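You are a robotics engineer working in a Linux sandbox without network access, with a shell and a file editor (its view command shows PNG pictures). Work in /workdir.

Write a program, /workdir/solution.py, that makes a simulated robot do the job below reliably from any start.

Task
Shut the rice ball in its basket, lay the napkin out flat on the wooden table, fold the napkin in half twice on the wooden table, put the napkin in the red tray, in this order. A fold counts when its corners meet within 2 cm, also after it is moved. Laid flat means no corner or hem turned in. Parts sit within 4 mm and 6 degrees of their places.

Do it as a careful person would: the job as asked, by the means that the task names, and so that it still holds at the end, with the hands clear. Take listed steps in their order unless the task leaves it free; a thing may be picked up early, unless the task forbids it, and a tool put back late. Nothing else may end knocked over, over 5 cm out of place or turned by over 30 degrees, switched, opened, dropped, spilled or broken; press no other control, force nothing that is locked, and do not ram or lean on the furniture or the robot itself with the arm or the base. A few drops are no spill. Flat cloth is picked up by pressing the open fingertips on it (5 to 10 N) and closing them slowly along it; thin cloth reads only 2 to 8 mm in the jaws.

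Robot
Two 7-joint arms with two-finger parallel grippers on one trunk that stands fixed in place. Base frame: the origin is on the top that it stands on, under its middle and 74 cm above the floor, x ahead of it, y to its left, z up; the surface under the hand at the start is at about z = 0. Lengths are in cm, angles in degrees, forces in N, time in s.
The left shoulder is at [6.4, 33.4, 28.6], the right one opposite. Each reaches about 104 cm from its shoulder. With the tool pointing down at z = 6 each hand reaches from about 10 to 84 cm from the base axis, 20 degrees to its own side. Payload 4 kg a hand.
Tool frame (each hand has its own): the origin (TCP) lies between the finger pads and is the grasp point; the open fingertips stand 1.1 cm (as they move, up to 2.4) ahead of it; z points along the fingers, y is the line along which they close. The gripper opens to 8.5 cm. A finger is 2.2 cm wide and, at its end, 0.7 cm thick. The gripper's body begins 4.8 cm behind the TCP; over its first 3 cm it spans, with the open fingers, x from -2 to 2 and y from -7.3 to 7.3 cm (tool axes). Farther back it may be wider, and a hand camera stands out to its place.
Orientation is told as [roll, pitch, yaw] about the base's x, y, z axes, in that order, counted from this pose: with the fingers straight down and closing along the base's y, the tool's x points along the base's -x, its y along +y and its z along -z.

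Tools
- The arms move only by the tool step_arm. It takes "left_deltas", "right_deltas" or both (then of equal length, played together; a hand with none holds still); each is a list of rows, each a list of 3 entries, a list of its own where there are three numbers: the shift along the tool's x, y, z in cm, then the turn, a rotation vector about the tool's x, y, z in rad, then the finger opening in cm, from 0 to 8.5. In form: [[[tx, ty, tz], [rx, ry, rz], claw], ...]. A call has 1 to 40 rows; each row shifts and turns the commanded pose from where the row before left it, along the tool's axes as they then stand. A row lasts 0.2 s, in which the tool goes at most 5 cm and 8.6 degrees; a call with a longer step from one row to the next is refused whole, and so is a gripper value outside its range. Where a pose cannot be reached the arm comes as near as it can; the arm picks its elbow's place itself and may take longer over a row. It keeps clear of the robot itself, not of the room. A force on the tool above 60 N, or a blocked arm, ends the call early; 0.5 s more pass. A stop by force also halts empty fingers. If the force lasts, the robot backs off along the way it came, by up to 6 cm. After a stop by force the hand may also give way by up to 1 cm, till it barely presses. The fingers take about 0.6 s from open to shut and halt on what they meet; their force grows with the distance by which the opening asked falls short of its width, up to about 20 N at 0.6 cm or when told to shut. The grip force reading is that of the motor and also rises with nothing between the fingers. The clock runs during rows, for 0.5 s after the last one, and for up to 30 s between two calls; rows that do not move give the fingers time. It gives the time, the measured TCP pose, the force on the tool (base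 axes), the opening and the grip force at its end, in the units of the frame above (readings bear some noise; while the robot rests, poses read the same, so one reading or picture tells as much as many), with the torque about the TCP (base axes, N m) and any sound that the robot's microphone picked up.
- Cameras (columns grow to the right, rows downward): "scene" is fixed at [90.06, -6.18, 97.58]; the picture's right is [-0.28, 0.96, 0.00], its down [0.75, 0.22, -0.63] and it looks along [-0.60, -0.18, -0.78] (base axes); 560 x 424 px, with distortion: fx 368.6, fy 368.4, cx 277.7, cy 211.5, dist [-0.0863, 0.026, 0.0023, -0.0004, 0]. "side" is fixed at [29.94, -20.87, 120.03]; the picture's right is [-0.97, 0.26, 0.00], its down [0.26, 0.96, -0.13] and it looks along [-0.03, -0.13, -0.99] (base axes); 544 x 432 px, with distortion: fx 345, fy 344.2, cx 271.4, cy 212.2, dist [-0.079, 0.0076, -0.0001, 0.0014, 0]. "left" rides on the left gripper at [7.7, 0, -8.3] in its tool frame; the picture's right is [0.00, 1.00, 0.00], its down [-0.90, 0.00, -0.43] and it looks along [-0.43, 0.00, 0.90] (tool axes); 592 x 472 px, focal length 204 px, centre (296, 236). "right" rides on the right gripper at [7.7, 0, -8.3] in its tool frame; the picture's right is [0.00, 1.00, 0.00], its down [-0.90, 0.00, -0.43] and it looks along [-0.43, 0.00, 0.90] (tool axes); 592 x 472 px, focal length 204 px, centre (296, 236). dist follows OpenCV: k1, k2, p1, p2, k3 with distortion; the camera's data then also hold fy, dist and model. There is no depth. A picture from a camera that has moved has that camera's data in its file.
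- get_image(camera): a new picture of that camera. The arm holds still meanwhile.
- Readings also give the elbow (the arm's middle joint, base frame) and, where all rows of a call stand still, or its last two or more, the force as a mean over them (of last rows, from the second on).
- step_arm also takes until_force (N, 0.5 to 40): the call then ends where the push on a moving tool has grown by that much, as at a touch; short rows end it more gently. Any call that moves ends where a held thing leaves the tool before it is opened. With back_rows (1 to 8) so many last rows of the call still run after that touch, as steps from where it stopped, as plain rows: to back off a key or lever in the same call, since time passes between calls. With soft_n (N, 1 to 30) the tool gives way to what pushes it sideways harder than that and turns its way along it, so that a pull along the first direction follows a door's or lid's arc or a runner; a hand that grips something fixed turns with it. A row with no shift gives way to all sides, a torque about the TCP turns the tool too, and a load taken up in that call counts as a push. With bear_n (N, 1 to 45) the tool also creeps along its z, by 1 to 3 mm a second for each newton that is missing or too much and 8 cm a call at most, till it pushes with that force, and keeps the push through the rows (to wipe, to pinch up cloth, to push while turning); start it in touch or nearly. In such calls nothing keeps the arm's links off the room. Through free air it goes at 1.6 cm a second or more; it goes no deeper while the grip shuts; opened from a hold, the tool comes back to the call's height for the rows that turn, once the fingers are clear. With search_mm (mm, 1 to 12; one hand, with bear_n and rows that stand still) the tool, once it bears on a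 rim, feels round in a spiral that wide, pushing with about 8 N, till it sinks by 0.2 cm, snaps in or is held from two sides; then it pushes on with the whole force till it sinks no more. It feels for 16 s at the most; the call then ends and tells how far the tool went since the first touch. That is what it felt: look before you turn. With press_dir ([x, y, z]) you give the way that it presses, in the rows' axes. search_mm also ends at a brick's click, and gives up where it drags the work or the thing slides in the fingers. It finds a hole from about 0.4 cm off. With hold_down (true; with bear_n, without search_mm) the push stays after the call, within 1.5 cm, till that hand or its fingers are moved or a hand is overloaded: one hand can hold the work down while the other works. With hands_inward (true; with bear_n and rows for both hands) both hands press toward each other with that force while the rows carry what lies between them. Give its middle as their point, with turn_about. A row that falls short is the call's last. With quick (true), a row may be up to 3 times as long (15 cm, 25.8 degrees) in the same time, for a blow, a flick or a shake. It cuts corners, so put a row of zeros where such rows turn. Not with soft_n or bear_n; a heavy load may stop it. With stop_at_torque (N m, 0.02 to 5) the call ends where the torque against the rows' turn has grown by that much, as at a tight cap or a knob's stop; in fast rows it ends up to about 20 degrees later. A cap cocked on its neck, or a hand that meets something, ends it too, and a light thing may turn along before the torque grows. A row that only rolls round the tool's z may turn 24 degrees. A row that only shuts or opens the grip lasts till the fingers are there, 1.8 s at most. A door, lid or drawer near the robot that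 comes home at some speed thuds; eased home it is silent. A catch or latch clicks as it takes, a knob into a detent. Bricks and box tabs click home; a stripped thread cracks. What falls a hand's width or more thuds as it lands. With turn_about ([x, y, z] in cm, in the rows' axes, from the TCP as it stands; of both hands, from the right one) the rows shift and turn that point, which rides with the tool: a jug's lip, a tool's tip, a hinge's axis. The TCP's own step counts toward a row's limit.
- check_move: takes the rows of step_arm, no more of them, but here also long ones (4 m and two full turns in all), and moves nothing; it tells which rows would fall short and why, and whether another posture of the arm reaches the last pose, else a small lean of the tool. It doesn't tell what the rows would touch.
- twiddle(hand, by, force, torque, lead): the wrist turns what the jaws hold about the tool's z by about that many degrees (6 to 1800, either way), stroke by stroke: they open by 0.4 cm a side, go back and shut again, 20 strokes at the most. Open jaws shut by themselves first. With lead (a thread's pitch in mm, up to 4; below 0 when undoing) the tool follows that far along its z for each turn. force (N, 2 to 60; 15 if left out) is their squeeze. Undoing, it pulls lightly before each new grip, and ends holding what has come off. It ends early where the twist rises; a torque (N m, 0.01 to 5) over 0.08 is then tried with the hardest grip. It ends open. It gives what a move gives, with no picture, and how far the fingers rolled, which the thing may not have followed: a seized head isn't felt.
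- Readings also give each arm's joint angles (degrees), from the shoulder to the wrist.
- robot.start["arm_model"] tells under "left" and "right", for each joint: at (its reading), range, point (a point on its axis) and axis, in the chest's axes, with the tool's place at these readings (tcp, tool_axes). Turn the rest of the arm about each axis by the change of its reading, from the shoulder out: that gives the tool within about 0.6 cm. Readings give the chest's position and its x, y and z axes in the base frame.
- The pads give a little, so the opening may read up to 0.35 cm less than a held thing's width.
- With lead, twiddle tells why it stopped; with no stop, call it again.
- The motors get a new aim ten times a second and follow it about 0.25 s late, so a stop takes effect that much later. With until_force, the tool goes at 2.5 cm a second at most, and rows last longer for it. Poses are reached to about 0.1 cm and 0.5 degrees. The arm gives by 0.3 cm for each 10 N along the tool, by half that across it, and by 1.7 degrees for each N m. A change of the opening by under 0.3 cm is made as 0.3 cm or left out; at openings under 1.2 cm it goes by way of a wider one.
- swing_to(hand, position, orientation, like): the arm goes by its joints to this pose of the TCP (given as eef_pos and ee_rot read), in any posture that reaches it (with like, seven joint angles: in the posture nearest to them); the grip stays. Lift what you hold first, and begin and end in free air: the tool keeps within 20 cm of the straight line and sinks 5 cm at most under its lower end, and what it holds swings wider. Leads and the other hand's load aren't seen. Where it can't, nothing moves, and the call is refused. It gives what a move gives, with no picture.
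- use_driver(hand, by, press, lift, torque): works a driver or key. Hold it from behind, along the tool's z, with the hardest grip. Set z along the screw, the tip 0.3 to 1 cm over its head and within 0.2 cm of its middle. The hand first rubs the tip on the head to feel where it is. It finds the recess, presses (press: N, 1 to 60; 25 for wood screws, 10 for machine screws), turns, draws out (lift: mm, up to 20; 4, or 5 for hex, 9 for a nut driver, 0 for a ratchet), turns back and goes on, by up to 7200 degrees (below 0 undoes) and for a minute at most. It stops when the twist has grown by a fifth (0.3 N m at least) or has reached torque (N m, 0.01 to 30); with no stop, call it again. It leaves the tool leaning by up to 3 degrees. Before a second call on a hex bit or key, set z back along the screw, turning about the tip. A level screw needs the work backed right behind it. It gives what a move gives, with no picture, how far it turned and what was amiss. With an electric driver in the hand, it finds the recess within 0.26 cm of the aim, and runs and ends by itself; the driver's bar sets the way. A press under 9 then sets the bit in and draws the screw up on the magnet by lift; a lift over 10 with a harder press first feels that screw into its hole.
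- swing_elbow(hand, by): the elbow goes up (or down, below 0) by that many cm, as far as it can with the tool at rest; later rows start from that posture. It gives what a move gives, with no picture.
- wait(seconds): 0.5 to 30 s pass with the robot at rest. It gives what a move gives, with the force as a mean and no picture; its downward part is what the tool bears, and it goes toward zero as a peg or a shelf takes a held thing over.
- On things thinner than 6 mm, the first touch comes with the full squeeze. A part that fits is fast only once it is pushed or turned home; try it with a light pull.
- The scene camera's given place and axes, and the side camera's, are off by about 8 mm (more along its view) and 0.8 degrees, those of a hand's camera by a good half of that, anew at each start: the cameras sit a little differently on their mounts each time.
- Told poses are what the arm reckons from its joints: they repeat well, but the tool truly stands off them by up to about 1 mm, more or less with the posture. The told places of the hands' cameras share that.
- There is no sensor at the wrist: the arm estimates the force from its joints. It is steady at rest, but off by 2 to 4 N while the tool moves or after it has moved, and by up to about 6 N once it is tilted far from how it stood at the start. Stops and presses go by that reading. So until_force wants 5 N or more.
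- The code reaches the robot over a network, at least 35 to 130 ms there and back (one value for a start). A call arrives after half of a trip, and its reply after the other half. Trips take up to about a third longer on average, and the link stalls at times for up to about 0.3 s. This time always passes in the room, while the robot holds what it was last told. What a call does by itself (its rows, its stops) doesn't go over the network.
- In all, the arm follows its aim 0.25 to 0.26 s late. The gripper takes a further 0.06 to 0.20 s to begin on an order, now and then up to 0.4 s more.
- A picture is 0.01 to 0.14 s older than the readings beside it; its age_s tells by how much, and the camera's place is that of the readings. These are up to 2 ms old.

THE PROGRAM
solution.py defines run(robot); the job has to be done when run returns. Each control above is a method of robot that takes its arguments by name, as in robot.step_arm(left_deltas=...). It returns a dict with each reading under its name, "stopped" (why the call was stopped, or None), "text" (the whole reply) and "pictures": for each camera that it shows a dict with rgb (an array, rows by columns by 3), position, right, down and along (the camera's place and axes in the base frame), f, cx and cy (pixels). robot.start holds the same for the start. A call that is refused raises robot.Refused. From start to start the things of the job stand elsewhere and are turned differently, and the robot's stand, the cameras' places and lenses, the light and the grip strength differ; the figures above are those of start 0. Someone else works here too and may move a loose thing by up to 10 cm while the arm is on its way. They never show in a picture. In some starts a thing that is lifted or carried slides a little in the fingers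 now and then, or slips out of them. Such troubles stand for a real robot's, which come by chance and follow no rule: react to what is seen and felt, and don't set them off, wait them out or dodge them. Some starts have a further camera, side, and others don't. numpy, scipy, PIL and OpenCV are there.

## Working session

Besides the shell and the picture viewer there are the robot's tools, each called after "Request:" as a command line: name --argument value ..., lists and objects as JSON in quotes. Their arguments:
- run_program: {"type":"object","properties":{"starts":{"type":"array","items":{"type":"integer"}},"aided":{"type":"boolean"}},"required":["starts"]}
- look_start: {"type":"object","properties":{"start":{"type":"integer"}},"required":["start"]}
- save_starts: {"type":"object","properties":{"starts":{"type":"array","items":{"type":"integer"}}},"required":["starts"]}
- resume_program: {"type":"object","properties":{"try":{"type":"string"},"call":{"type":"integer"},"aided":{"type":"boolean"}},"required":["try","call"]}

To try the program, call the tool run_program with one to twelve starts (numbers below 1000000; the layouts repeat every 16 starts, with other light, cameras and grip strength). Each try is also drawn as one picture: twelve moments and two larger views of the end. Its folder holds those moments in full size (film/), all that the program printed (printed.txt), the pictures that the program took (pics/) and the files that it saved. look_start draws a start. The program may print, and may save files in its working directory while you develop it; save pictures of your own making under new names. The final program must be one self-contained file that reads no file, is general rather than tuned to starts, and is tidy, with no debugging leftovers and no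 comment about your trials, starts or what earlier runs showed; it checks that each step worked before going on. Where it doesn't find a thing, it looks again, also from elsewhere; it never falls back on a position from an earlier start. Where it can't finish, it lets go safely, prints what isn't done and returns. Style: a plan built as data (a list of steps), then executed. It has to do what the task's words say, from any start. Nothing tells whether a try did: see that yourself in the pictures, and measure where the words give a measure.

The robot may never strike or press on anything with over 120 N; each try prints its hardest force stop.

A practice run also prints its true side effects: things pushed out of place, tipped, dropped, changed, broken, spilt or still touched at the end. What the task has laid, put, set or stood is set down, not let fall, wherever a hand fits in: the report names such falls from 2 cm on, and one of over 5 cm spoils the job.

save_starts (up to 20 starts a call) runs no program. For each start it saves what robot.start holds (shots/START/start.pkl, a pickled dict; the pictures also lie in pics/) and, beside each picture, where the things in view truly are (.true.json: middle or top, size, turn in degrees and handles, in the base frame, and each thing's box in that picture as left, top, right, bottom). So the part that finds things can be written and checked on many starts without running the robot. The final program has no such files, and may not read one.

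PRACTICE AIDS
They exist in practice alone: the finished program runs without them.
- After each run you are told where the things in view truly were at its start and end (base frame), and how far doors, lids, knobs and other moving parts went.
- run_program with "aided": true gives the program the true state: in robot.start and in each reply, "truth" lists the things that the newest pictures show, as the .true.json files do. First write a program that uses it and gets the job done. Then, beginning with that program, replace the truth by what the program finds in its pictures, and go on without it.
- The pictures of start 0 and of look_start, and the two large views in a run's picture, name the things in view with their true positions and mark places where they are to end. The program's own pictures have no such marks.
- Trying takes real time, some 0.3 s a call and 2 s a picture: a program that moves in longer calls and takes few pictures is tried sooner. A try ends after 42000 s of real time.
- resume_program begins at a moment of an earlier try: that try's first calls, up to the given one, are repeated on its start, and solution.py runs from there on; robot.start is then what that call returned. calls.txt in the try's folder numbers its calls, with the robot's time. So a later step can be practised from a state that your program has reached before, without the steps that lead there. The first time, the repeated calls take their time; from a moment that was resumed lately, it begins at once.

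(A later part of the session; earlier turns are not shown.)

```bash
cd /workdir && cat src/10_geometry.py src/20_rig.py src/50_cloth_hands.py
```

```text
from collections import namedtuple

import cv2
import numpy as np
from scipy.ndimage import gaussian_filter1d, maximum_filter1d
from scipy.optimize import least_squares
from scipy.spatial.transform import Rotation

# ---------------------------------------------------------------- geometry

HANDS = ("left", "right")
SIDE = {"left": 1, "right": -1}
OTHER = {"left": "right", "right": "left"}
TOOL_DOWN = np.diag([-1.0, 1.0, -1.0])
CAMERA_ON_TOOL = np.array([7.7, 0.0, -8.3])
WRIST_TO_TCP = 31.0
SHUT_TIP = 2.45          # how far the shut fingertips stand ahead of the TCP
FINGER_WIDTH = 2.2
FINGER_THICKNESS = 0.7
FINGERTIP_EDGES = np.array([[-1.1, 0.0, 1.1], [0.96, 0.0, 1.1]])     # of the open jaws, far from the camera and near it


class Failed(Exception):
    """A step cannot be finished."""


def unit(v):
    v = np.asarray(v, float)
    return v / (np.linalg.norm(v) + 1e-12)


def dist(a, b):
    return float(np.linalg.norm(np.asarray(a, float) - np.asarray(b, float)))


def heading(v):
    return float(np.degrees(np.arctan2(v[1], v[0])))


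def toward(degrees):
    return np.array([np.cos(np.radians(degrees)), np.sin(np.radians(degrees))])


def left_of(v):
    return np.array([-v[1], v[0]])


def cross(a, b):
    return a[..., 0] * b[..., 1] - a[..., 1] * b[..., 0]


def wrap(angle, period=360.0):
    return (angle + period / 2) % period - period / 2


class Pose(namedtuple("Pose", "p yaw lean")):
    """TCP place, heading, and the fingers' lean as a level vector in degrees."""

    @property
    def tilt(self):
        return Rotation.from_rotvec([self.lean[1], -self.lean[0], 0.0], degrees=True)

    @property
    def axes(self):
        return (self.tilt * Rotation.from_euler("z", self.yaw, degrees=True)).as_matrix() @ TOOL_DOWN

    @property
    def camera(self):
        return self.p + self.axes @ CAMERA_ON_TOOL

    @property
    def tips(self):
        return self.p + self.axes[:, 2] * SHUT_TIP

    def shifted(self, xy=(0.0, 0.0), z=0.0):
        return self._replace(p=self.p + np.r_[xy, z])

    def at_height(self, z):
        return self._replace(p=np.r_[self.p[:2], z])


def pose(xy, z, yaw, lean=(0.0, 0.0)):
    return Pose(np.r_[np.asarray(xy, float)[:2], z], float(yaw), np.asarray(lean, float))


def tip_pose(xy, height, yaw, lean=(0.0, 0.0)):
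    """The pose that has the shut fingertips over xy, that high above the table."""
    at = pose(xy, height, yaw, lean)
    edge = FINGER_WIDTH / 2 * abs(at.axes[2, 0]) + FINGER_THICKNESS * abs(at.axes[2, 1])
    return at._replace(p=at.p - at.axes[:, 2] * SHUT_TIP + [0.0, 0.0, edge])


# ---------------------------------------------------------------- the arms

class Arm:
    """Kinematics of one arm, from the model that the robot reports."""

    def __init__(self, start, hand):
        model = start["arm_model"][hand]
        origin, frame = np.array(start["chest position"]), np.array(start["chest axes"])
        self.zero = np.array(model["at"], float)
        self.points = origin + np.array(model["point"]) @ frame
        self.axes = np.array([unit(a) for a in np.array(model["axis"]) @ frame])
        self.tcp = origin + np.array(model["tcp"]) @ frame
        self.tool = (np.array(model["tool_axes"]) @ frame).T
        self.base = self.points[0, :2]
        self.shoulder = np.r_[self.base, self.points[1, 2]]

    def forward(self, joints):
        turn, shift = np.eye(3), np.zeros(3)
        steps = Rotation.from_rotvec(self.axes * (joints - self.zero)[:, None], degrees=True)
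        for step, point in zip(steps.as_matrix(), self.points):
            shift = shift + turn @ (point - step @ point)
            turn = turn @ step
        return turn @ self.tcp + shift, turn @ self.tool

    def bearing(self, p):
        return heading(np.asarray(p)[:2] - self.base)

    def elbow(self, at):
        """The wrist's and the elbow's place for a pose, with the elbow straight above the line to the wrist."""
        wrist = at.p - at.axes[:, 2] * WRIST_TO_TCP
        out = wrist - self.shoulder
        far, upper, fore = np.linalg.norm(out), dist(*self.points[[1, 3]]), dist(*self.points[[3, 5]])
        rise = np.arcsin(out[2] / far) + np.arccos(np.clip((upper ** 2 + far ** 2 - fore ** 2) / (2 * upper * far), -1, 1))
        return wrist, self.shoulder + upper * np.r_[unit(out[:2]) * np.cos(rise), np.sin(rise)]

    def stop(self, at):
        """The heading at which the last joint would stand at its stop."""
        wrist, elbow = self.elbow(at)
        out = unit(wrist[:2] - self.base)
        forearm = np.r_[out * max((wrist - elbow)[:2] @ out, 10.0), wrist[2] - elbow[2]]
        return heading(out) + wrap(heading(at.tilt.inv().apply(forearm)) - heading(out))

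    def unwind(self, at):
        """The same pose, its heading counted within the range of the last joint."""
        stop = self.stop(at)
        return at._replace(yaw=stop + (at.yaw - stop) % 360.0)

    def wrist_room(self, at):
        """Degrees left before the last joint's stop; the heading is taken as it is counted."""
        return 175.0 - abs(at.yaw - self.stop(at) - 180.0)

    def cramped(self, at):
        """Whether the wrist is too near the shoulder, or the elbow swings out toward the walls behind and on the left."""
        wrist, elbow = self.elbow(at)
        reach = (elbow - self.shoulder)[:2] @ unit(wrist[:2] - self.base)
        return dist(wrist, self.shoulder) < 25.5 or reach < -9.0 or elbow[1] > abs(self.base[1]) + 1.5

    def posture(self, at, near, swivel):
        """Joint angles for a pose, near the given ones, with the third joint at that swivel."""
        goal = at.axes

        def miss(free):
            p, axes = self.forward(np.insert(free, 2, swivel))
            return np.r_[p - at.p, 20.0 * Rotation.from_matrix(axes @ goal.T).as_rotvec()]

        return np.insert(least_squares(miss, np.delete(near, 2), max_nfev=30).x, 2, swivel)

    def upright_posture(self, at):
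        """Joint angles for a pose with the elbow straight above the line to the hand."""
        at, sense = self.unwind(at), self.axes[0, 2]
        near = [sense * self.bearing(at.p), 25.0, 0.0, 95.0, 0.0, 60.0, sense * (at.yaw - self.stop(at) - 180.0)]
        return self.posture(at, near, 0.0)


class Rig:
    """Moves the hands through poses in the base frame and keeps the last readings."""

    def __init__(self, robot):
        self.robot = robot
        self.state = robot.start
        self.arms = {h: Arm(robot.start, h) for h in HANDS}
        self.asked = {h: min(8.5, self.gap(h)) if self.gap(h) > 1.0 else 0.0 for h in HANDS}
        self.mounts = {h: np.zeros(3) for h in HANDS}

    def gap(self, hand):
        return self.state[hand + "_finger_gap"]

    def force(self, hand):
        return np.array(self.state.get(hand + "_mean force", self.state[hand + "_force"]))

    def pose(self, hand):
        turn = Rotation.from_euler("xyz", self.state[hand + "_ee_rot"], degrees=True)
        down = turn.apply([0.0, 0.0, -1.0])
        lean = unit(down[:2]) * np.degrees(np.arccos(np.clip(-down[2], -1.0, 1.0)))
        level = Rotation.from_rotvec([lean[1], -lean[0], 0.0], degrees=True).inv() * turn
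        at = Pose(np.array(self.state[hand + "_eef_pos"], float), heading(level.apply([1, 0, 0])), lean)
        arm = self.arms[hand]
        counted = arm.stop(at) + 180.0 + arm.axes[0, 2] * self.state[hand + "_joint angles"][6]
        return at._replace(yaw=counted + wrap(at.yaw - counted))

    def picture(self, camera):
        picture = self.robot.get_image(camera=camera)["pictures"][camera]
        if camera not in HANDS: return picture  #DEV
        return dict(remounted(picture, self.mounts[camera]), gap=self.gap(camera))

    def wait(self, seconds):
        self.state = self.robot.wait(seconds=seconds)

    def play(self, rows, **options):
        """Runs rows for one or both hands; tells whether they ran without a stop."""
        count = len(next(iter(rows.values())))
        for i in range(0, count, 40):
            part = {h + "_deltas": r[i:i + 40] for h, r in rows.items()}
            self.state = self.robot.step_arm(**part, **options)
            if self.state["stopped"]:
                return False
        return True

    def fingers(self, hands, gaps, drifts=None, **options):
        """Steps the fingers through the given openings; a hand with a drift moves that far in step with them."""
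        rows = {}
        for hand in hands:
            shares = np.diff([self.asked[hand], *gaps]) / (gaps[-1] - self.asked[hand] or 1.0)
            shift = np.r_[(drifts or {}).get(hand, np.zeros(2)), 0.0][:3] @ self.pose(hand).axes
            rows[hand] = [[(share * shift).tolist(), [0.0] * 3, float(gap)] for share, gap in zip(shares, gaps)]
            self.asked[hand] = float(gaps[-1])
        return self.play(rows, **options)

    def rows(self, ways, speed):
        """Rows along waypoints, in step for all hands given and eased at both ends."""
        knots = {h: np.array([np.r_[w.p, w.yaw, w.lean] for w in [self.pose(h), *map(self.arms[h].unwind, way)]])
                 for h, way in ways.items()}
        legs = 1e-3
        for k in knots.values():
            d = np.diff(k, axis=0)
            shift = np.linalg.norm(d[:, :3], axis=1) / speed
            coupling = np.sqrt(1.0 + np.radians(np.linalg.norm(k[:, 4:], axis=1).max()) / 2)
            turn = np.linalg.norm(d[:, 3:], axis=1) * coupling / 8.3
            legs = np.maximum(legs, np.maximum(shift, turn))
        marks = np.r_[0.0, np.cumsum(legs)]
        count = 1
        while True:
            pace = np.minimum(np.minimum(np.arange(count), np.arange(count)[::-1]) + 1, 3) / 3.0
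            if pace.sum() >= marks[-1]:
                break
            count += 1
        along = np.r_[0.0, np.cumsum(pace)] / pace.sum() * marks[-1]
        rows = {}
        for hand, k in knots.items():
            line = np.array([np.interp(along, marks, column) for column in k.T]).T
            poses = [Pose(v[:3], v[3], v[4:]) for v in line]
            rows[hand] = [[(a.axes.T @ (b.p - a.p)).tolist(),
                           Rotation.from_matrix(a.axes.T @ b.axes).as_rotvec().tolist(),
                           self.asked[hand]] for a, b in zip(poses, poses[1:])]
        return rows

    def arrived(self, hand, goal):
        now = self.pose(hand)
        return dist(now.p, goal.p) < 1.0 and np.trace(now.axes.T @ goal.axes) > 2.99

    def sweep(self, ways, speed=4.0, gap=None, **options):
        """Moves through waypoints (speed in cm a row); tells whether the hands arrived."""
        if gap is not None:
            self.asked.update({h: float(gap) for h in ways})
        self.play(self.rows(ways, speed), **options)
        return all(self.arrived(h, way[-1]) for h, way in ways.items())

    def go(self, hand, *way, **options):
        return self.sweep({hand: way}, **options)

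    def elbow_sag(self, hand):
        """How far the elbow stands off the upright plane through shoulder and wrist."""
        arm, now = self.arms[hand], self.pose(hand)
        out = unit((now.p - now.axes[:, 2] * WRIST_TO_TCP)[:2] - arm.base)
        return abs(cross(out, np.array(self.state[hand + "_elbow"][:2]) - arm.base))

    def raise_elbow(self, hand):
        if self.elbow_sag(hand) > 7.0:
            self.state = self.robot.swing_elbow(hand=hand, by=20.0)

    def swing(self, hand, at, joints):
        """Takes the arm by its joints to a pose in that posture; tells whether it could."""
        turn = Rotation.from_matrix(at.axes @ TOOL_DOWN).as_euler("xyz", degrees=True)
        try:
            self.state = self.robot.swing_to(hand=hand, position=at.p.tolist(), orientation=turn.tolist(), like=joints.tolist())
        except self.robot.Refused:
            return False
        return True

    def tuck_elbow(self, hand):
        """Swivels the elbow inward, ahead of a move that lets it drift outward."""
        at = self.pose(hand)
        self.swing(hand, at, self.arms[hand].posture(at, self.state[hand + "_joint angles"], 20.0))

    def plain_way(self, hand, goal):
        """Whether the hand can go straight to the pose with no risk of the elbow drifting aside."""
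        arm, now = self.arms[hand], self.pose(hand)
        swing = wrap(arm.bearing(goal.p) - arm.bearing(now.p))
        return abs(swing) < 60.0 and abs(goal.yaw - now.yaw - swing) < 100.0 and self.elbow_sag(hand) < 8.0

    def travel(self, hand, goal, gap=None, over=14.0):
        """Takes an empty hand to a pose through free air, with its elbow upright."""
        arm, now = self.arms[hand], self.pose(hand)
        goal = arm.unwind(goal)
        top = goal.at_height(max(goal.p[2], over))
        way = [now.at_height(over)] if now.p[2] < over - 1.0 else []
        if not self.plain_way(hand, goal):
            if way:
                self.go(hand, *way)
            way = []
            if not self.swing(hand, top, arm.upright_posture(top)):
                self.raise_elbow(hand)
        return self.go(hand, *way, top, goal, speed=4.8, gap=gap)

    def travel_all(self, goals, gap=None, over=10.0):
        """Takes empty hands to their poses: together where the way is plain, else one after the other."""
        goals = {h: self.arms[h].unwind(g) for h, g in goals.items()}
        if len(goals) > 1 and all(self.plain_way(h, g) for h, g in goals.items()):
            ways = {h: [at.at_height(max(over, at.p[2])) for at in (self.pose(h), g)] + [g] for h, g in goals.items()}
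            if self.sweep(ways, 4.8, gap=gap):
                return True
        order = sorted(goals, key=lambda h: -min(dist(self.pose(other).p[:2], goals[h].p[:2]) for other in HANDS if other != h))
        late = [h for h in order if not self.travel(h, goals[h], gap=gap, over=over)]
        return all([self.travel(h, goals[h], gap=gap, over=over) for h in late])

    def rise(self, hands, by=9.0):
        self.sweep({h: [self.pose(h).shifted(z=by)] for h in hands})

    def pick_yaw(self, hand, xy, yaw, turn=0.0, later=()):
        """The heading or its opposite, whichever leaves the wrist room, also after a turn at the later places."""
        arm, now = self.arms[hand], self.pose(hand).yaw

        def worth(choice):
            first = arm.unwind(pose(xy, 5.0, choice))
            rooms = [arm.wrist_room(at) for at in [first] + [pose(place, 5.0, first.yaw + turn) for place in later]]
            return min(*rooms, 45.0) - 0.05 * abs(first.yaw - now), first.yaw

        return max(worth(yaw), worth(yaw + 180.0))[1]

    def reachable(self, hand, xy, height, yaw, level=True):
        """A fingertip pose that leans, if need be, to keep the wrist off the arm's own column.

        With level, it leans only so that both open fingertips stay equally high; else the fingers point backward.
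        """
        arm = self.arms[hand]
        way = toward(yaw) * np.sign((arm.base - np.asarray(xy)[:2]) @ toward(yaw)) if level else toward(180.0)
        for lean in range(0, 31, 2):
            at = tip_pose(xy, height, yaw, way * lean)
            if not arm.cramped(at):
                break
        return at

    def free_yaw(self, hand, xy, multiple=1):
        """The heading nearest to the present one that leaves the wrist room over xy."""
        arm, now = self.arms[hand], self.pose(hand).yaw
        free = [yaw for yaw in range(-180, 541, multiple) if arm.wrist_room(pose(xy, 5.0, yaw)) > 35.0]
        return min(free, key=lambda yaw: abs(yaw - now))

    def look_pose(self, hand, xy, height, yaw=None, lean=3.0):
        """The pose that has the hand's camera at that height over xy, or as little beyond it as the arm needs."""
        arm, yaw = self.arms[hand], self.free_yaw(hand, xy) if yaw is None else yaw
        at = pose(xy, height, yaw, -lean * toward(yaw))
        at = at._replace(p=at.p - at.axes @ CAMERA_ON_TOOL)
        further = [at.shifted(step * unit(xy - arm.base + (5.0, 0.0))) for step in range(25)]
        return next((at for at in further if not arm.cramped(at)), further[0])


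# ---------------------------------------------------------------- handling cloth

EMPTY, CRAMMED = 0.08, 1.6      # the jaws read less with no cloth in them, and more only with something else

# The opening at the start of a pinch, how hard the fingertips bear on the cloth, and the steps in which they close.
Pinch = namedtuple("Pinch", "opening press step")
DEEP = Pinch(5.0, 9.0, 0.6)
FINE = Pinch(3.2, 13.0, 0.33)
CORNER = Pinch(6.0, 6.0, 0.5)


def holding(rig, hands):
    return all(EMPTY < rig.gap(h) < CRAMMED for h in hands)


def hover(rig, grips, opening, height=2.5):
    return rig.travel_all({h: g.shifted(z=height) for h, g in grips.items()}, gap=opening)


def touch_down(rig, grips, opening):
    """Brings the fingertips just above the cloth; gives what each hand's force reads there."""
    shorter = 1.3 * (opening / 8.5) ** 3
    rig.sweep({h: [g.shifted(z=0.4 - shorter)] for h, g in grips.items()}, 2.5, gap=opening)
    return {h: float(np.clip(rig.force(h)[2], -2.0, 5.0)) for h in grips}


def pinch(rig, grips, kind, drifts=None):
    """From above: presses the open fingertips down and closes them, while each hand moves by its drift.

    The jaws shut fully only when they are off the table, so it ends with a slight lift.
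    """
    bias = touch_down(rig, grips, kind.opening)
    force = kind.press + float(np.mean(list(bias.values())))
    gaps = [*np.arange(kind.opening - kind.step, 1.19, -kind.step), 0.0]
    rig.fingers(grips, [kind.opening] * 5, bear_n=force)
    rig.fingers(grips, gaps, drifts, bear_n=force)
    rig.fingers(grips, [0.0], bear_n=force)
    rig.sweep({h: [rig.pose(h).shifted(z=0.5)] for h in grips}, 0.6)
    log('   PINCH', [rig.gap(h) for h in grips], 'bias', list(bias.values())); nap('pinched')  #DEV
    return holding(rig, grips)


def stroke(rig, spots, shift):
    """Presses the fingertips lightly on the cloth and draws it along the table, the hands parting a little."""
    apart = 0.4 * unit(spots["left"] - spots["right"])
    shifts, grips = {"left": shift + apart, "right": shift - apart}, {}
    for hand, spot in spots.items():
        yaw = rig.pick_yaw(hand, spot, 0.0)
        lean = max((rig.reachable(hand, at, 0.0, yaw).lean for at in (spot, spot + shift)), key=np.linalg.norm)
        grips[hand] = tip_pose(spot, 0.0, yaw, lean)
    hover(rig, grips, 2.0)
    force = 4.0 + float(np.mean(list(touch_down(rig, grips, 2.0).values())))
    rig.fingers(HANDS, [2.0] * 6, bear_n=force)
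    rig.play(rig.rows({h: [rig.pose(h).shifted(shifts[h])] for h in HANDS}, 1.0), bear_n=force)
    rig.rise(HANDS, 6.0)
    nap('stroked')  #DEV


def let_go(rig, hands):
    rig.fingers(hands, [2.0, 3.5, 5.0])
    rig.rise(hands)


def drop_cloth(rig):
    """Lowers whatever cloth is in the jaws to the table, lets go of it and leaves both hands in free air."""
    hands = [h for h in HANDS if rig.asked[h] < 1.0]
    high = {h: [rig.reachable(h, rig.pose(h).tips, 1.5, rig.pose(h).yaw, level=False)] for h in hands
            if holding(rig, [h]) and rig.pose(h).tips[2] > 2.5}
    if high:
        rig.sweep(high, 2.5, until_force=8.0)
    if hands:
        let_go(rig, hands)


def carry(rig, stations, speed):
    """Moves both hands as they stand; a station gives the place midway between their fingertips, and the height."""
    held = {h: rig.pose(h) for h in HANDS}
    middle = between_hands(rig)
    return rig.sweep({h: [tip_pose(at.tips[:2] + place - middle, height, at.yaw, at.lean) for place, height in stations]
                      for h, at in held.items()}, speed)


def between_hands(rig):
    return np.mean([rig.pose(h).tips[:2] for h in HANDS], axis=0)


class Pair:
    """Both hands, with the cloth hanging from the line between them.

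    The line's heading runs from the left hand to the right one. A hand keeps its angle
    to that line, unless it is given the angle that it is to take.
    """

    def __init__(self, rig, **angles):
        self.rig = rig
        self.measure()
        self.yaws = {h: rig.pose(h).yaw - self.line for h in HANDS}
        for hand, angle in angles.items():
            self.yaws[hand] += wrap(angle - self.yaws[hand], 180.0)

    def measure(self):
        a, b = (self.rig.pose(h).tips for h in HANDS)
        self.middle, self.height = (a + b)[:2] / 2, (a + b)[2] / 2
        self.line, self.width = wrap(heading(b - a) + 90.0) - 90.0, dist(a, b)

    def poses(self, middle, height, line=None, width=None):
        line, width = self.line if line is None else line, width or self.width
        return {h: self.rig.reachable(h, middle - side * toward(line) * width / 2, height, line + self.yaws[h], level=False)
                for h, side in zip(HANDS, (1, -1))}

    def sweep(self, stations, speed, **options):
        arrived = self.rig.sweep({h: [poses[h] for poses in stations] for h in HANDS}, speed, **options)
        self.measure()
        return arrived

    def hang(self, middle, height, line, width):
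        """Lifts the cloth and carries it to where it is to be laid from."""
        stations = [{h: self.rig.pose(h).shifted(z=0.12 * height) for h in HANDS}]
        for moved, risen, widened in ((0.3, 0.6, 0.5), (0.7, 0.95, 1.0), (1.0, 1.0, 1.0)):
            stations.append(self.poses(self.middle + (middle - self.middle) * moved, height * risen,
                                       self.line + (line - self.line) * moved,
                                       self.width + (width - self.width) * widened))
        arrived = self.sweep(stations, 3.5)
        for hand in HANDS:
            self.rig.raise_elbow(hand)
        nap('hung')  #DEV
        return arrived

    def tighten(self, most):
        """Draws the hands apart till the cloth is taut between them."""
        self.sweep([self.poses(self.middle, self.height, width=most)], 0.4, until_force=6.0)
        log('   TIGHT to', self.width, 'most', most, str(self.rig.state['stopped'])[:30], [self.rig.gap(h) for h in HANDS])  #DEV
        if self.rig.state["stopped"]:
            self.width -= 1.0

    def follow(self, way, path, speed=3.0):
        """Moves to the line's left (way 1) or right, along a path of distances and heights."""
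        ahead = left_of(toward(self.line)) * way
        arrived = self.sweep([self.poses(self.middle + ahead * gone, height) for gone, height in path], speed)
        nap('laid')  #DEV
        return arrived

    def lay(self, way, run, end=0.3, speed=3.0):
        """Brushes the hanging hem over the table and lays the rest down after it."""
        top = self.height
        return self.follow(way, ((5.0, top - 2.8), ((run + 3.5) / 2, (top + end) / 2 - 0.3), (run - 1.5, end + 2.2), (run, end)), speed)
```

```bash
cd /workdir && cat src/35_cloth_view.py src/36_weave_view.py src/60_job.py; cat dev/e34.py
```

```text
# ---------------------------------------------------------------- seeing the napkin

NAPKIN = 35.0            # side of the napkin
CHECK = NAPKIN / 20      # side of one of its checks

# u and v run along the two edges; match tells how well the checks fit a true corner that lies
# flat, and blue which of the two edges has a blue stripe along it.
Corner = namedtuple("Corner", "tip u v match blue")


class Cloth:
    """The napkin as one top view shows it."""

    def __init__(self, view, mask):
        self.view, self.mask = view, mask
        self.outline = view.outline(mask)
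        self.area = mask.sum() * view.step ** 2
        self.middle = view.grid[mask].mean(0)
        self.depth = view.distance_from(~mask)
        self.corners = sorted(self.find_corners(), key=lambda c: -c.match)

    @classmethod
    def find(cls, view, allowed, least, glossy):
        """The blue checks and the pale ones among them, told by their colour from the wood and from gleams on the tray."""
        usable = view.seen & allowed
        lit = usable & (view.light > 45)
        if lit.sum() < 500:
            return None
        wood = np.percentile(view.warmth[lit], 85)
        blue = view.morph(usable & (view.warmth < wood - 0.95) & (view.rgb[..., 2] > 45), cv2.MORPH_OPEN, 0.2)
        if blue.sum() * view.step ** 2 < least / 5:
            return None
        away = view.distance_from(blue)
        core = view.morph(blue, cv2.MORPH_CLOSE, 2.0)
        white = np.percentile(view.warmth[core], 85)
        around = (lit & (away > 3.5) & (away < 8.0) & (abs(view.warmth - wood) < 0.3)).astype(np.float32)
        window = (int(20 / view.step),) * 2
        local = (cv2.blur(view.warmth * around, window) + 1e-3 * wood) / (cv2.blur(around, window) + 1e-3)
        bright = view.light > 0.3 * np.percentile(view.light[core], 85)
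        pale = usable & (view.warmth < (white + local) / 2) & (away < 3.2) & (bright | core)
        pale &= ~glossy | (view.redness < np.percentile(view.redness[core], 85) + 0.06)
        mask = filled_part(view.morph(pale, cv2.MORPH_OPEN, 0.2), blue)
        return cls(view, mask) if mask.sum() * view.step ** 2 > least else None

    def inside(self, places):
        """How far inside the outline the places lie."""
        return self.view.at(self.depth, places)

    def weave(self, tip, u, v, size=5.2):
        """How well the checks fit those of a corner at tip, and which edges are blue."""
        a, b = np.meshgrid(*[np.arange(0.3, size, 0.2)] * 2, indexing="ij")
        seen = -self.view.at(self.view.warmth, tip + a[..., None] * u + b[..., None] * v)
        seen = unit(seen - seen.mean())
        fits = []
        for blue in ((0, 0), (0, 1), (1, 0), (1, 1)):
            p, q = (b // CHECK + blue[0]) % 2, (a // CHECK + blue[1]) % 2
            model = 0.25 * (p + q) + 0.5 * p * q
            fits.append((float((unit(model - model.mean()) * seen).sum()), blue))
        return max(fits)

    def find_corners(self):
        line, count = self.outline, len(self.outline)
        ahead, behind = np.roll(line, -25, 0) - line, line - np.roll(line, 25, 0)
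        turn = np.degrees(np.arctan2(cross(behind, ahead), (behind * ahead).sum(1)))
        for i in np.flatnonzero((turn > 45) & (turn == maximum_filter1d(turn, 31, mode="wrap"))):
            a, u = fit_line(line[(i + np.arange(6, 50)) % count])
            b, v = fit_line(line[(i - np.arange(6, 50)) % count])
            angle = np.degrees(np.arctan2(cross(u, v), u @ v))
            if 25 < angle < 140:
                tip = a + u * cross(b - a, v) / cross(u, v)
                tip = tip if dist(tip, line[i]) < 1.0 else line[i]
                match, blue = self.weave(tip, u, v)
                yield Corner(tip, u, v, match - max(0.0, abs(angle - 90) - 28) / 100, blue)

    def quad(self):
        """The four points of the outline that span the most, anticlockwise."""
        points = self.outline[::2]
        hull = points[np.sort(cv2.convexHull(points.astype(np.float32), returnPoints=False)[:, 0])]
        across = hull[None] - hull[:, None]
        sides = cross(across[:, :, None], across[:, None, :])
        i, k = np.unravel_index(np.argmax(sides.max(2) - sides.min(2)), sides.shape[:2])
        return hull[[i, sides[i, k].argmin(), k, sides[i, k].argmax()]]

    def ends(self):
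        """The rear and the front pair of those four points, the left one of each first."""
        corners = sorted(self.quad(), key=lambda p: p[0])
        return [np.array(sorted(pair, key=lambda p: -p[1])) for pair in (corners[:2], corners[2:])]

    def corner_at(self, point, within=1.5):
        near = [c for c in self.corners if dist(c.tip, point) < within]
        return near[0] if near else None


class Weave:
    """The lattice of blue checks on the napkin's top layer; it maps the table to the cloth and back.

    Cloth coordinates are in cm, the first running roughly along x and the second along y.
    """

    def __init__(self, cloth):
        self.cloth = cloth
        view = cloth.view
        blue = (view.warmth < np.mean(np.percentile(view.warmth[cloth.mask], [10, 50]))) & cloth.mask
        _, _, stats, middles = cv2.connectedComponentsWithStats(view.morph(blue, cv2.MORPH_OPEN, 0.3).astype(np.uint8))
        size = stats[:, cv2.CC_STAT_AREA] * (view.step / CHECK) ** 2
        self.places, self.marks = self.chain(view.place(middles[(size > 0.4) & (size < 1.5)]))

    @staticmethod
    def chain(spots):
        """Numbers the spots from the middle outward, each by its step from a neighbour."""
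        steps = (spots[:, None] - spots[None]).reshape(-1, 2) @ [1.0, 1.0j]
        steps = steps[abs(abs(steps) - 2 * CHECK) < 0.5]
        if len(steps) < 8:
            return np.zeros((0, 2)), np.zeros((0, 2))
        first = toward(np.degrees(np.angle((steps ** 4).sum())) / 4)
        frame = 2 * CHECK * np.array([first, left_of(first)])
        found = {(0, 0): int(np.linalg.norm(spots - spots.mean(0), axis=1).argmin())}
        queue = [(0, 0)]
        for i, k in queue:
            for step in ((1, 0), (0, 1), (-1, 0), (0, -1)):
                cell = (i + step[0], k + step[1])
                off = np.linalg.norm(spots - spots[found[i, k]] - step @ frame, axis=1)
                if cell not in found and off.min() < 0.9 and off.argmin() not in found.values():
                    found[cell] = int(off.argmin())
                    queue.append(cell)
        return spots[list(found.values())], 2 * CHECK * np.array(list(found), float)

    @staticmethod
    def carry(points, source, target):
        """Maps points by the affine map that fits the pairs nearest to each."""
        offset = source[None] - np.atleast_2d(points)[:, None]
        far = (offset ** 2).sum(-1)
        weight = np.exp((far.min(1, keepdims=True) - far) / 18.0) + 1e-4
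        design = np.concatenate([np.ones(far.shape + (1,)), offset], -1)
        weighted = (design * weight[..., None]).transpose(0, 2, 1)
        fit = np.linalg.solve(weighted @ design + 1e-6 * np.eye(3), weighted @ target)
        return fit[:, 0].reshape(np.shape(points))

    def on_table(self, marks):
        return self.carry(marks, self.marks, self.places)

    def on_cloth(self, places):
        return self.carry(places, self.places, self.marks)

    @property
    def whole(self):
        """Whether every row and every column of blue checks shows."""
        return len(self.marks) >= 85 and np.allclose(np.ptp(self.marks, axis=0), NAPKIN - 2 * CHECK)

    @property
    def middle(self):
        """The napkin's middle in cloth coordinates; it lies half a check off the middle of the blue ones."""
        checks = (self.marks.min(0) + self.marks.max(0)) / 2
        seen = np.percentile(self.on_cloth(self.cloth.outline[::3]), [10, 90], axis=0).mean(0)
        return checks - np.where(checks > seen, 1, -1) * CHECK / 2

    def shortfall(self, place):
        """By how much the outline falls short of the napkin's corner that is nearest to the place."""
        middle = self.middle
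        way = unit(np.sign(self.on_cloth(place) - middle))
        return NAPKIN / 2 ** 0.5 - ((self.on_cloth(self.cloth.outline) - middle) @ way).max()

    def spread_out(self):
        """Whether all of the napkin shows: the blue checks, and every corner and hem around them."""
        if not self.whole:
            return False
        border = abs(self.on_cloth(self.cloth.outline) - self.middle)
        hems = border[border.min(1) < NAPKIN / 2 - 2.5].max(1)
        log('   SHORT', np.array([self.shortfall(c) for c in self.cloth.quad()]), NAPKIN / 2 - hems.min())  #DEV
        return max(map(self.shortfall, self.cloth.quad())) < 0.9 and hems.min() > NAPKIN / 2 - 0.9

    def middle_line(self, inset):
        """The rear and the front end of the line between two rows of checks that halves the napkin."""
        outline = self.on_cloth(self.cloth.outline[::3])
        across = (np.round(np.percentile(outline[:, 1], [8, 92]).mean() / CHECK - 0.5) + 0.5) * CHECK
        along = outline[abs(outline[:, 1] - across) < 2.5, 0]
        return self.on_table(np.array([[along.min() + inset, across], [along.max() - inset, across]]))


def crease_offset(picture, at, nearest):
    """The step from the jaws' middle to the border between two rows of checks.

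    The checks are read on both sides of the jaws, from nearest outward, so that it
    works over the flat cloth and on a ridge that has been pinched up alike.
    """
    view = TopView(picture, at.tips, 7.0, step=0.05)
    across = unit(at.axes[:2, 1])
    strip = at.tips[:2] - np.outer(np.arange(0.0, 1.2, 0.1), toward(at.yaw))
    waves = 1.0
    for side in (1, -1):
        steps = side * (nearest + np.arange(0.025, 2 * CHECK, 0.05))
        shade = view.at(view.warmth, strip[:, None] + np.outer(steps, across)).mean(0)
        waves = waves * (shade @ np.exp(1j * np.pi * steps / CHECK))
    return across * np.angle(-waves) * CHECK / (2 * np.pi)


def drift(before, after, place, way):
    """How far the checks around a place have moved along way between two pictures; less than a check can be told."""
    along, across = np.arange(-2 * CHECK, 2 * CHECK, CHECK / 6), np.arange(-CHECK, CHECK, CHECK / 6)
    patch = place + along[:, None, None] * way + across[:, None] * left_of(way)
    waves = []
    for picture in (before, after):
        view = TopView(picture, place, 5.0, 0.35)
        shade = view.at(view.warmth, patch).mean(1)
        waves.append((shade - shade.mean()) @ np.exp(1j * np.pi * along / CHECK))
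    return np.angle(waves[1] / waves[0]) * CHECK / np.pi


# ---------------------------------------------------------------- looking about

class Job:
    """The robot, and what it has found out about the things on the table."""

    def __init__(self, robot):
        self.rig = Rig(robot)
        self.table = self.tray = self.tray_home = self.cloth = self.lengths = None
        self.places = {}
        self.layings = 0

    def picture_over(self, hand, xy, height, yaw=None, lean=5.0):
        self.rig.travel(hand, self.rig.look_pose(hand, xy, height, yaw, lean))
        return self.rig.picture(hand)

    def rest_pose(self, hand):
        """A place at the hand's own side, out of the other's way and view."""
        xy = (37.0, 27.0 if hand == "left" else -36.0)
        return pose(xy, 24.0, self.rig.free_yaw(hand, xy))

    def rest(self, hand):
        if dist(self.rig.pose(hand).p, self.rest_pose(hand).p) > 2.0:
            self.rig.travel(hand, self.rest_pose(hand))

    def lookouts(self):
        """Spots from above which, taken together, the right hand's camera sees the table; the nearest first."""
        front, right = self.table.front, self.table.right
        spots = [(front - 13.0, right + 26.0), (front - 38.0, right + 18.0), (front - 20.0, right + 55.0),
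                 (front - 20.0, right + 88.0)]
        return sorted(np.array(spots), key=lambda spot: dist(spot, self.rig.pose("right").p[:2]))

    def cloth_in(self, picture, centre, half, z=0.1, beside_tray=True, least=60.0):
        view = TopView(picture, centre, half, z)
        allowed = self.table.holds(view.grid, -0.1)
        for arm in self.rig.arms.values():
            allowed &= np.linalg.norm(view.grid - arm.base, axis=-1) > 7.0
        tray = self.tray.covers(view.grid, 0.7)
        cloth = Cloth.find(view, allowed & ~tray if beside_tray else allowed, least, tray)
        show(cloth)  #DEV
        return cloth

    def view_cloth(self, centre, height, half, z=0.1, hand="right", yaw=None, **options):
        """Looks down on the napkin with one hand's camera, the other hand being out of the way."""
        rig = self.rig
        above = rig.look_pose(hand, centre, height, rig.free_yaw(hand, centre, 90) if yaw is None else yaw)
        rig.travel_all({OTHER[hand]: self.rest_pose(OTHER[hand]), hand: above})
        self.cloth = self.cloth_in(rig.picture(hand), centre, half, z, **options)
        if self.cloth:
            self.places["napkin"] = self.cloth.middle
        return self.cloth

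    def cloth_below(self, hand, z=0.1):
        """The part of the napkin around the place that the hand hovers over."""
        return self.cloth_in(self.rig.picture(hand), self.rig.pose(hand).tips, 11.0, z, least=12.0)

    def has_room(self, spot):
        """Whether the open jaws can be pressed on the table there."""
        return bool(self.table.holds(spot, -0.3) and spot[1] > self.table.right + 9.0 and not self.tray.covers(spot, 4.0)
                    and all(dist(spot, arm.base) > 13.0 for arm in self.rig.arms.values())
                    and dist(spot, self.places.get("basket", (np.inf, 0.0))) > 12.0)

    @property
    def tray_place(self):
        """Where the tray stands while the napkin is worked on: in front of the left arm."""
        return np.array([self.table.front - 19.0, min(27.5, self.table.left - TRAY / 2 - 2.0)])

    @property
    def work_place(self):
        """The middle of the clear part of the table, where the napkin is laid out."""
        return np.array([self.table.front - 20.5, self.tray_place[1] - 34.5])


def calibrate(rig, hand):
    """Finds how the hand's camera sits on its mount, from two pictures that agree."""
    found, spot = [], rig.arms[hand].base + (26.0, -8.0)
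    for shift, z in ((0.0, 13.0), (3.0, 15.0), (0.0, 18.0), (6.0, 17.0), (3.0, 22.0)):
        rig.travel(hand, pose(spot + (shift, 0.0), z, 90.0), gap=8.5)
        error = mount_error(rig.picture(hand), rig.pose(hand), rig.gap(hand))
        log('   CAL', hand, None if error is None else np.round(error * 10))  #DEV
        if error is not None:
            agreeing = [e for e in found if dist(e, error) < 0.15]
            if agreeing:
                rig.mounts[hand] += (agreeing[0] + error) / 2
                return
            found.append(error)
    if found:
        rig.mounts[hand] += np.median(found, axis=0)


def look_about(job):
    """Calibrates both hand cameras and finds the table's edges and the tray."""
    for hand in HANDS:
        calibrate(job.rig, hand)
    for spot, height in (((40.0, 18.0), 46.0), ((44.0, 20.0), 38.0), ((40.0, 8.0), 50.0), ((46.0, 14.0), 42.0)):
        picture = job.picture_over("left", spot, height, 180.0)
        job.table = job.table or find_table(picture)
        job.tray = job.table and find_tray(picture, job.table, spot, 40.0)
        log('   TABLE', job.table and np.array(job.table) - TRUTH.get('wooden table', {}).get('top', [0, 0])[:2] - [39.85, 69.5])  #DEV
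        if job.tray:
            return True
    return False


# ---------------------------------------------------------------- the tray

def look_at_tray(job):
    last = job.tray.middle
    for shift, height in (((2.0, -6.0), 38.0), ((4.0, -10.0), 46.0), ((4.0, -20.0), 46.0), ((10.0, -2.0), 46.0)):
        spot = np.maximum(np.minimum(last + shift, (50.0, job.table.left - 20.0)), (36.0, -12.0))
        tray = find_tray(job.picture_over("left", spot, height, 180.0), job.table, last, 32.0)
        log('   TRAY', tray and tray.middle, tray and tray.turn, TRUTH.get('red tray', {}).get('centre'), TRUTH.get('red tray', {}).get('yaw'))  #DEV
        if tray:
            job.tray = tray
            return tray
    raise Failed("the tray is not to be seen")


def slide_tray(job, goal, within):
    """Takes the tray by its rim and slides it along the table, till it is seen to stand at the goal."""
    rig = job.rig
    if rig.pose("right").p[1] > -34.0:
        job.rest("right")
    for attempt in range(5):
        tray = look_at_tray(job)
        turn = wrap(goal.turn - tray.turn, 90.0)
        if dist(tray.middle, goal.middle) < within and abs(turn) < 4.0:
            return True
        if attempt < 4 and rig.travel("left", tray.rim_pose(6.5), gap=3.2, over=10.0):
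            if rig.go("left", tray.rim_pose(3.4), speed=2.5, until_force=12.0):
                rig.fingers(["left"], [0.0, 0.0])
                if rig.gap("left") > 0.15:
                    job.tray_home = job.tray_home or tray
                    halfway = (min(tray.middle[0], goal.middle[0]), (tray.middle[1] + goal.middle[1]) / 2)
                    way = Tray(np.array(halfway), tray.turn + turn / 2), Tray(goal.middle, tray.turn + turn)
                    rig.go("left", *[at.rim_pose(3.4) for at in way], speed=3.0)
                    job.tray = goal
                rig.fingers(["left"], [2.5])
            rig.rise(["left"])
    return False


def make_room(job):
    return slide_tray(job, Tray(job.tray_place, 0.0), 1.5)


def return_tray(job):
    return job.tray_home is None or slide_tray(job, job.tray_home, 1.5)
def corner_log(tag,i):
    c=own(); m=c[:,:2].mean(0); log('   MARK',tag,'c%d'%i,c[i],'diag %.2f'%dist(c[i,:2],c[(i+2)%4,:2]),'others',c[[(i+k)%4 for k in (1,2,3)],:2])
def finger_pose(rig,hand,xy,z,out,gap,lean):
    at=pose(xy,z,rig.pick_yaw(hand,xy,heading(out)+90.0),lean*out)
    ahead=at.axes[:,1]*np.sign(at.axes[:2,1]@out)
    return at._replace(p=at.p-at.axes[:,2]*(SHUT_TIP-1.3*(gap/8.5)**3)+ahead*(gap/2+FINGER_THICKNESS))
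def run(robot):
    job=resumed(robot); rig=job.rig; find_napkin(job)
    for rep in range(V.get('reps',2)):
        w=Weave(job.cloth); end=max(job.cloth.quad(),key=w.shortfall); sg=np.sign(w.on_cloth(end)-w.middle); tip=w.on_table(w.middle+sg*NAPKIN/2); out=unit(tip-w.on_table(w.middle+sg*10))
        i=int(np.linalg.norm(own()[:,:2]-tip,axis=1).argmin()); log('   MARK short',float(w.shortfall(end)),tip,out); corner_log('before',i)
        hand='left' if tip[1]>job.work_place[1] else 'right'; gap,lean=6.0,20.0
        at=finger_pose(rig,hand,tip-6.0*out,0.0,out,gap,lean)
        hover(rig,{hand:at},gap); rig.go(hand,at.shifted(z=0.5),speed=2.)
        f=4.0+float(np.clip(rig.force(hand)[2],-2,5)); rig.fingers([hand],[gap]*5,bear_n=f); log('   MARK touch',float(rig.pose(hand).p[2]-at.p[2]))
        at=at.at_height(rig.pose(hand).p[2]+V.get('clear',0.35)); rig.go(hand,at)
        for d in (2.0,3.0,4.0,5.0):
            rig.go(hand,at.shifted(out*d),speed=1.0); rig.picture('scene'); corner_log('swept %.0f'%d,i)
        if rep>=V.get('pat',1):
            rig.fingers([hand],[gap]*10,bear_n=15.); rig.picture('scene'); corner_log('pressed',i)
        rig.rise([hand],6.0); rig.picture('scene'); corner_log('lifted',i)
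        find_napkin(job); lies_flat(job); corner_log('after',i)
```

```bash
cd /workdir && ls runs | tail -5 && ls runs/073* && grep -h -E "MARK|SHORT|FLAT" runs/073*/printed.txt | cut -c1-170 | head -60; cat dev/hooks.py
```

```text
072_start180
072_start181
072_start182
072_start183
073_start177
calls.txt
film
film.png
log.txt
p001_scene.json
p001_scene.png
p003_right.json
p003_right.png
p009_scene.json
p009_scene.png
p011_scene.json
p011_scene.png
p013_scene.json
p013_scene.png
p015_scene.json
p015_scene.png
p017_scene.json
p017_scene.png
p019_right.json
p019_right.png
p025_scene.json
p025_scene.png
p027_scene.json
p027_scene.png
p029_scene.json
p029_scene.png
p031_scene.json
p031_scene.png
p033_scene.json
p033_scene.png
p035_scene.json
p035_scene.png
p037_right.json
p037_right.png
pics
printed.txt
solution.py
v01.png
v02.png
v03.png


# ---- dev overlay
import time as _time, json as _json, builtins as _b
_LOG=open('log.txt','a')
def log(*a):
    _LOG.write(' '.join(str(np.round(x,1).tolist()) if isinstance(x,np.ndarray) else ('%.2f'%x if isinstance(x,float) else str(x)) for x in a).replace(', ',',')+'\n'); _LOG.flush()
TRUTH={}
class Spy:
    def __init__(s,r):
        s.r=r; s.Refused=r.Refused; s.start=s.last=r.start; s.n=0; s.t0=_time.time(); s.keep(r.start)
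    def keep(s,o):
        for x in o.get('truth') or []: TRUTH[x['name']]=x
    def __getattr__(s,name):
        f=getattr(s.r,name)
        def call(**kw):
            s.n+=1
            try: o=f(**kw)
            except s.Refused as e:
                log('#%d'%s.n,name,'REFUSED',str(e)[:200]); raise
            s.keep(o)
            if name=='get_image':
                p=o['pictures'][kw['camera']]
                cv2.imwrite('p%03d_%s.png'%(s.n,kw['camera']),p['rgb'][...,::-1])
                _json.dump({'cam':{k:(v.tolist() if isinstance(v,np.ndarray) else v) for k,v in p.items() if k!='rgb'},'truth':TRUTH,'state':{k:v for k,v in getattr(s,'last',s.start).items() if k.startswith(('left_','right_'))}},open('p%03d_%s.json'%(s.n,kw['camera']),'w'))
                log('#%d'%s.n,'pic',kw['camera'])
            elif name!='check_move':
                s.last=o
                hs=[h for h in HANDS if h+'_deltas' in kw or kw.get('hand')==h]
                extra=[l for l in o['text'].split('\n') if not l.startswith(('left_','right_','chest','time_s','left joints','right joints'))]
                log('#%d t=%.1f %s'%(s.n,o['time_s'],name[:5]),*['%s %s %s g%.2f/%.0f F%s el%s j7=%.0f'%(h[0].upper(),np.round(o[h+'_eef_pos'],1).tolist(),np.round(o[h+'_ee_rot']).astype(int).tolist(),o[h+'_finger_gap'],o[h+'_grasp_force'],np.round(o[h+'_force']).astype(int).tolist(),np.round(o[h+'_elbow']).astype(int).tolist(),o[h+'_joint angles'][6]) for h in hs],'!! '+' / '.join(extra)[:260] if extra else '')
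            return o
        return call
def nap(tag=''):
    n=TRUTH.get('napkin')
    if n: log('   NAP',tag,n['own_corners'],n['lies_open'],'top',n['top_z'])
def own(): return np.array(TRUTH['napkin']['own_corners'],float) if 'napkin' in TRUTH else np.zeros((4,3))
LAY=[[42.8, -52.2], [45.5, -45.8], [43.6, -55.7], [45.6, -49.8], [45.1, -48.1], [50.1, -52.0], [46.8, -57.5], [46.9, -50.3], [43.1, -49.0], [47.6, -50.3], [46.6, -53.7], [43.1, -51.7], [50.1, -47.3], [44.1, -49.5], [44.6, -47.0], [50.4, -50.7]]
def layout():
    return int(np.argmin(np.linalg.norm(np.array(LAY)-TRUTH['rice basket']['centre'][:2],axis=1)))
def mismatch(tag):
    if 'napkin' in TRUTH:
        oc=own(); log('   MISS',tag,sorted(round(dist(oc[i],oc[j]),1) for i in range(4) for j in range(i)),'top',TRUTH['napkin']['top_z'],'open',TRUTH['napkin']['lies_open'])
SHOWN=[0]
def show(cl):
    SHOWN[0]+=1; nap('v%02d'%SHOWN[0])
    if cl is not None: cv2.imwrite('v%02d.png'%SHOWN[0],draw(cl,own() if 'napkin' in TRUTH else np.zeros((0,3))))
def resumed(robot):
    robot=Spy(robot); job=Job(robot); T=TRUTH; job.rig.picture('scene'); tb=T['wooden table']['top']
    job.table=Table(tb[0]+39.85,tb[1]+69.5); job.tray=job.tray_home=Tray(np.array(T['red tray']['centre'][:2]),wrap(T['red tray']['yaw'],90))
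    job.rig.mounts={h:np.array(m) for h,m in MOUNTS[layout()].items()}; job.places['napkin']=C()
    return job
def stack(tag):
    if 'napkin' not in TRUTH: return
    c=own(); m=np.median(c[:,:2],0)
    log('   ST',tag,'%.1f/%.1f'%(max(dist(a,b) for a in c for b in c),max(dist(a[:2],b[:2]) for a in c for b in c)),' '.join('(%.1f %.1f|%.1f)'%(*(p[:2]-m),p[2]) for p in c),'o%.2f t%.1f'%(TRUTH['napkin']['lies_open'],TRUTH['napkin']['top_z']))
def truth_of(name): return np.array(TRUTH.get({'rice ball':'sticky rice ball','lid':'woven lid','basket':'rice basket'}[name],{}).get('centre',[0,0])[:2])
def C(): return np.array(TRUTH['napkin']['centre'][:2])
def rel(rig,tag):
    if 'napkin' not in TRUTH: return
    c=own(); out=[]
    for h in HANDS:
        at=rig.pose(h)
        for i in range(4):
            if dist(c[i],at.tips)<7: out.append('%s c%d %s'%(h[0],i,np.round((c[i]-at.tips)@at.axes,1).tolist()))
    log('   MARK rel',tag,*out)
```

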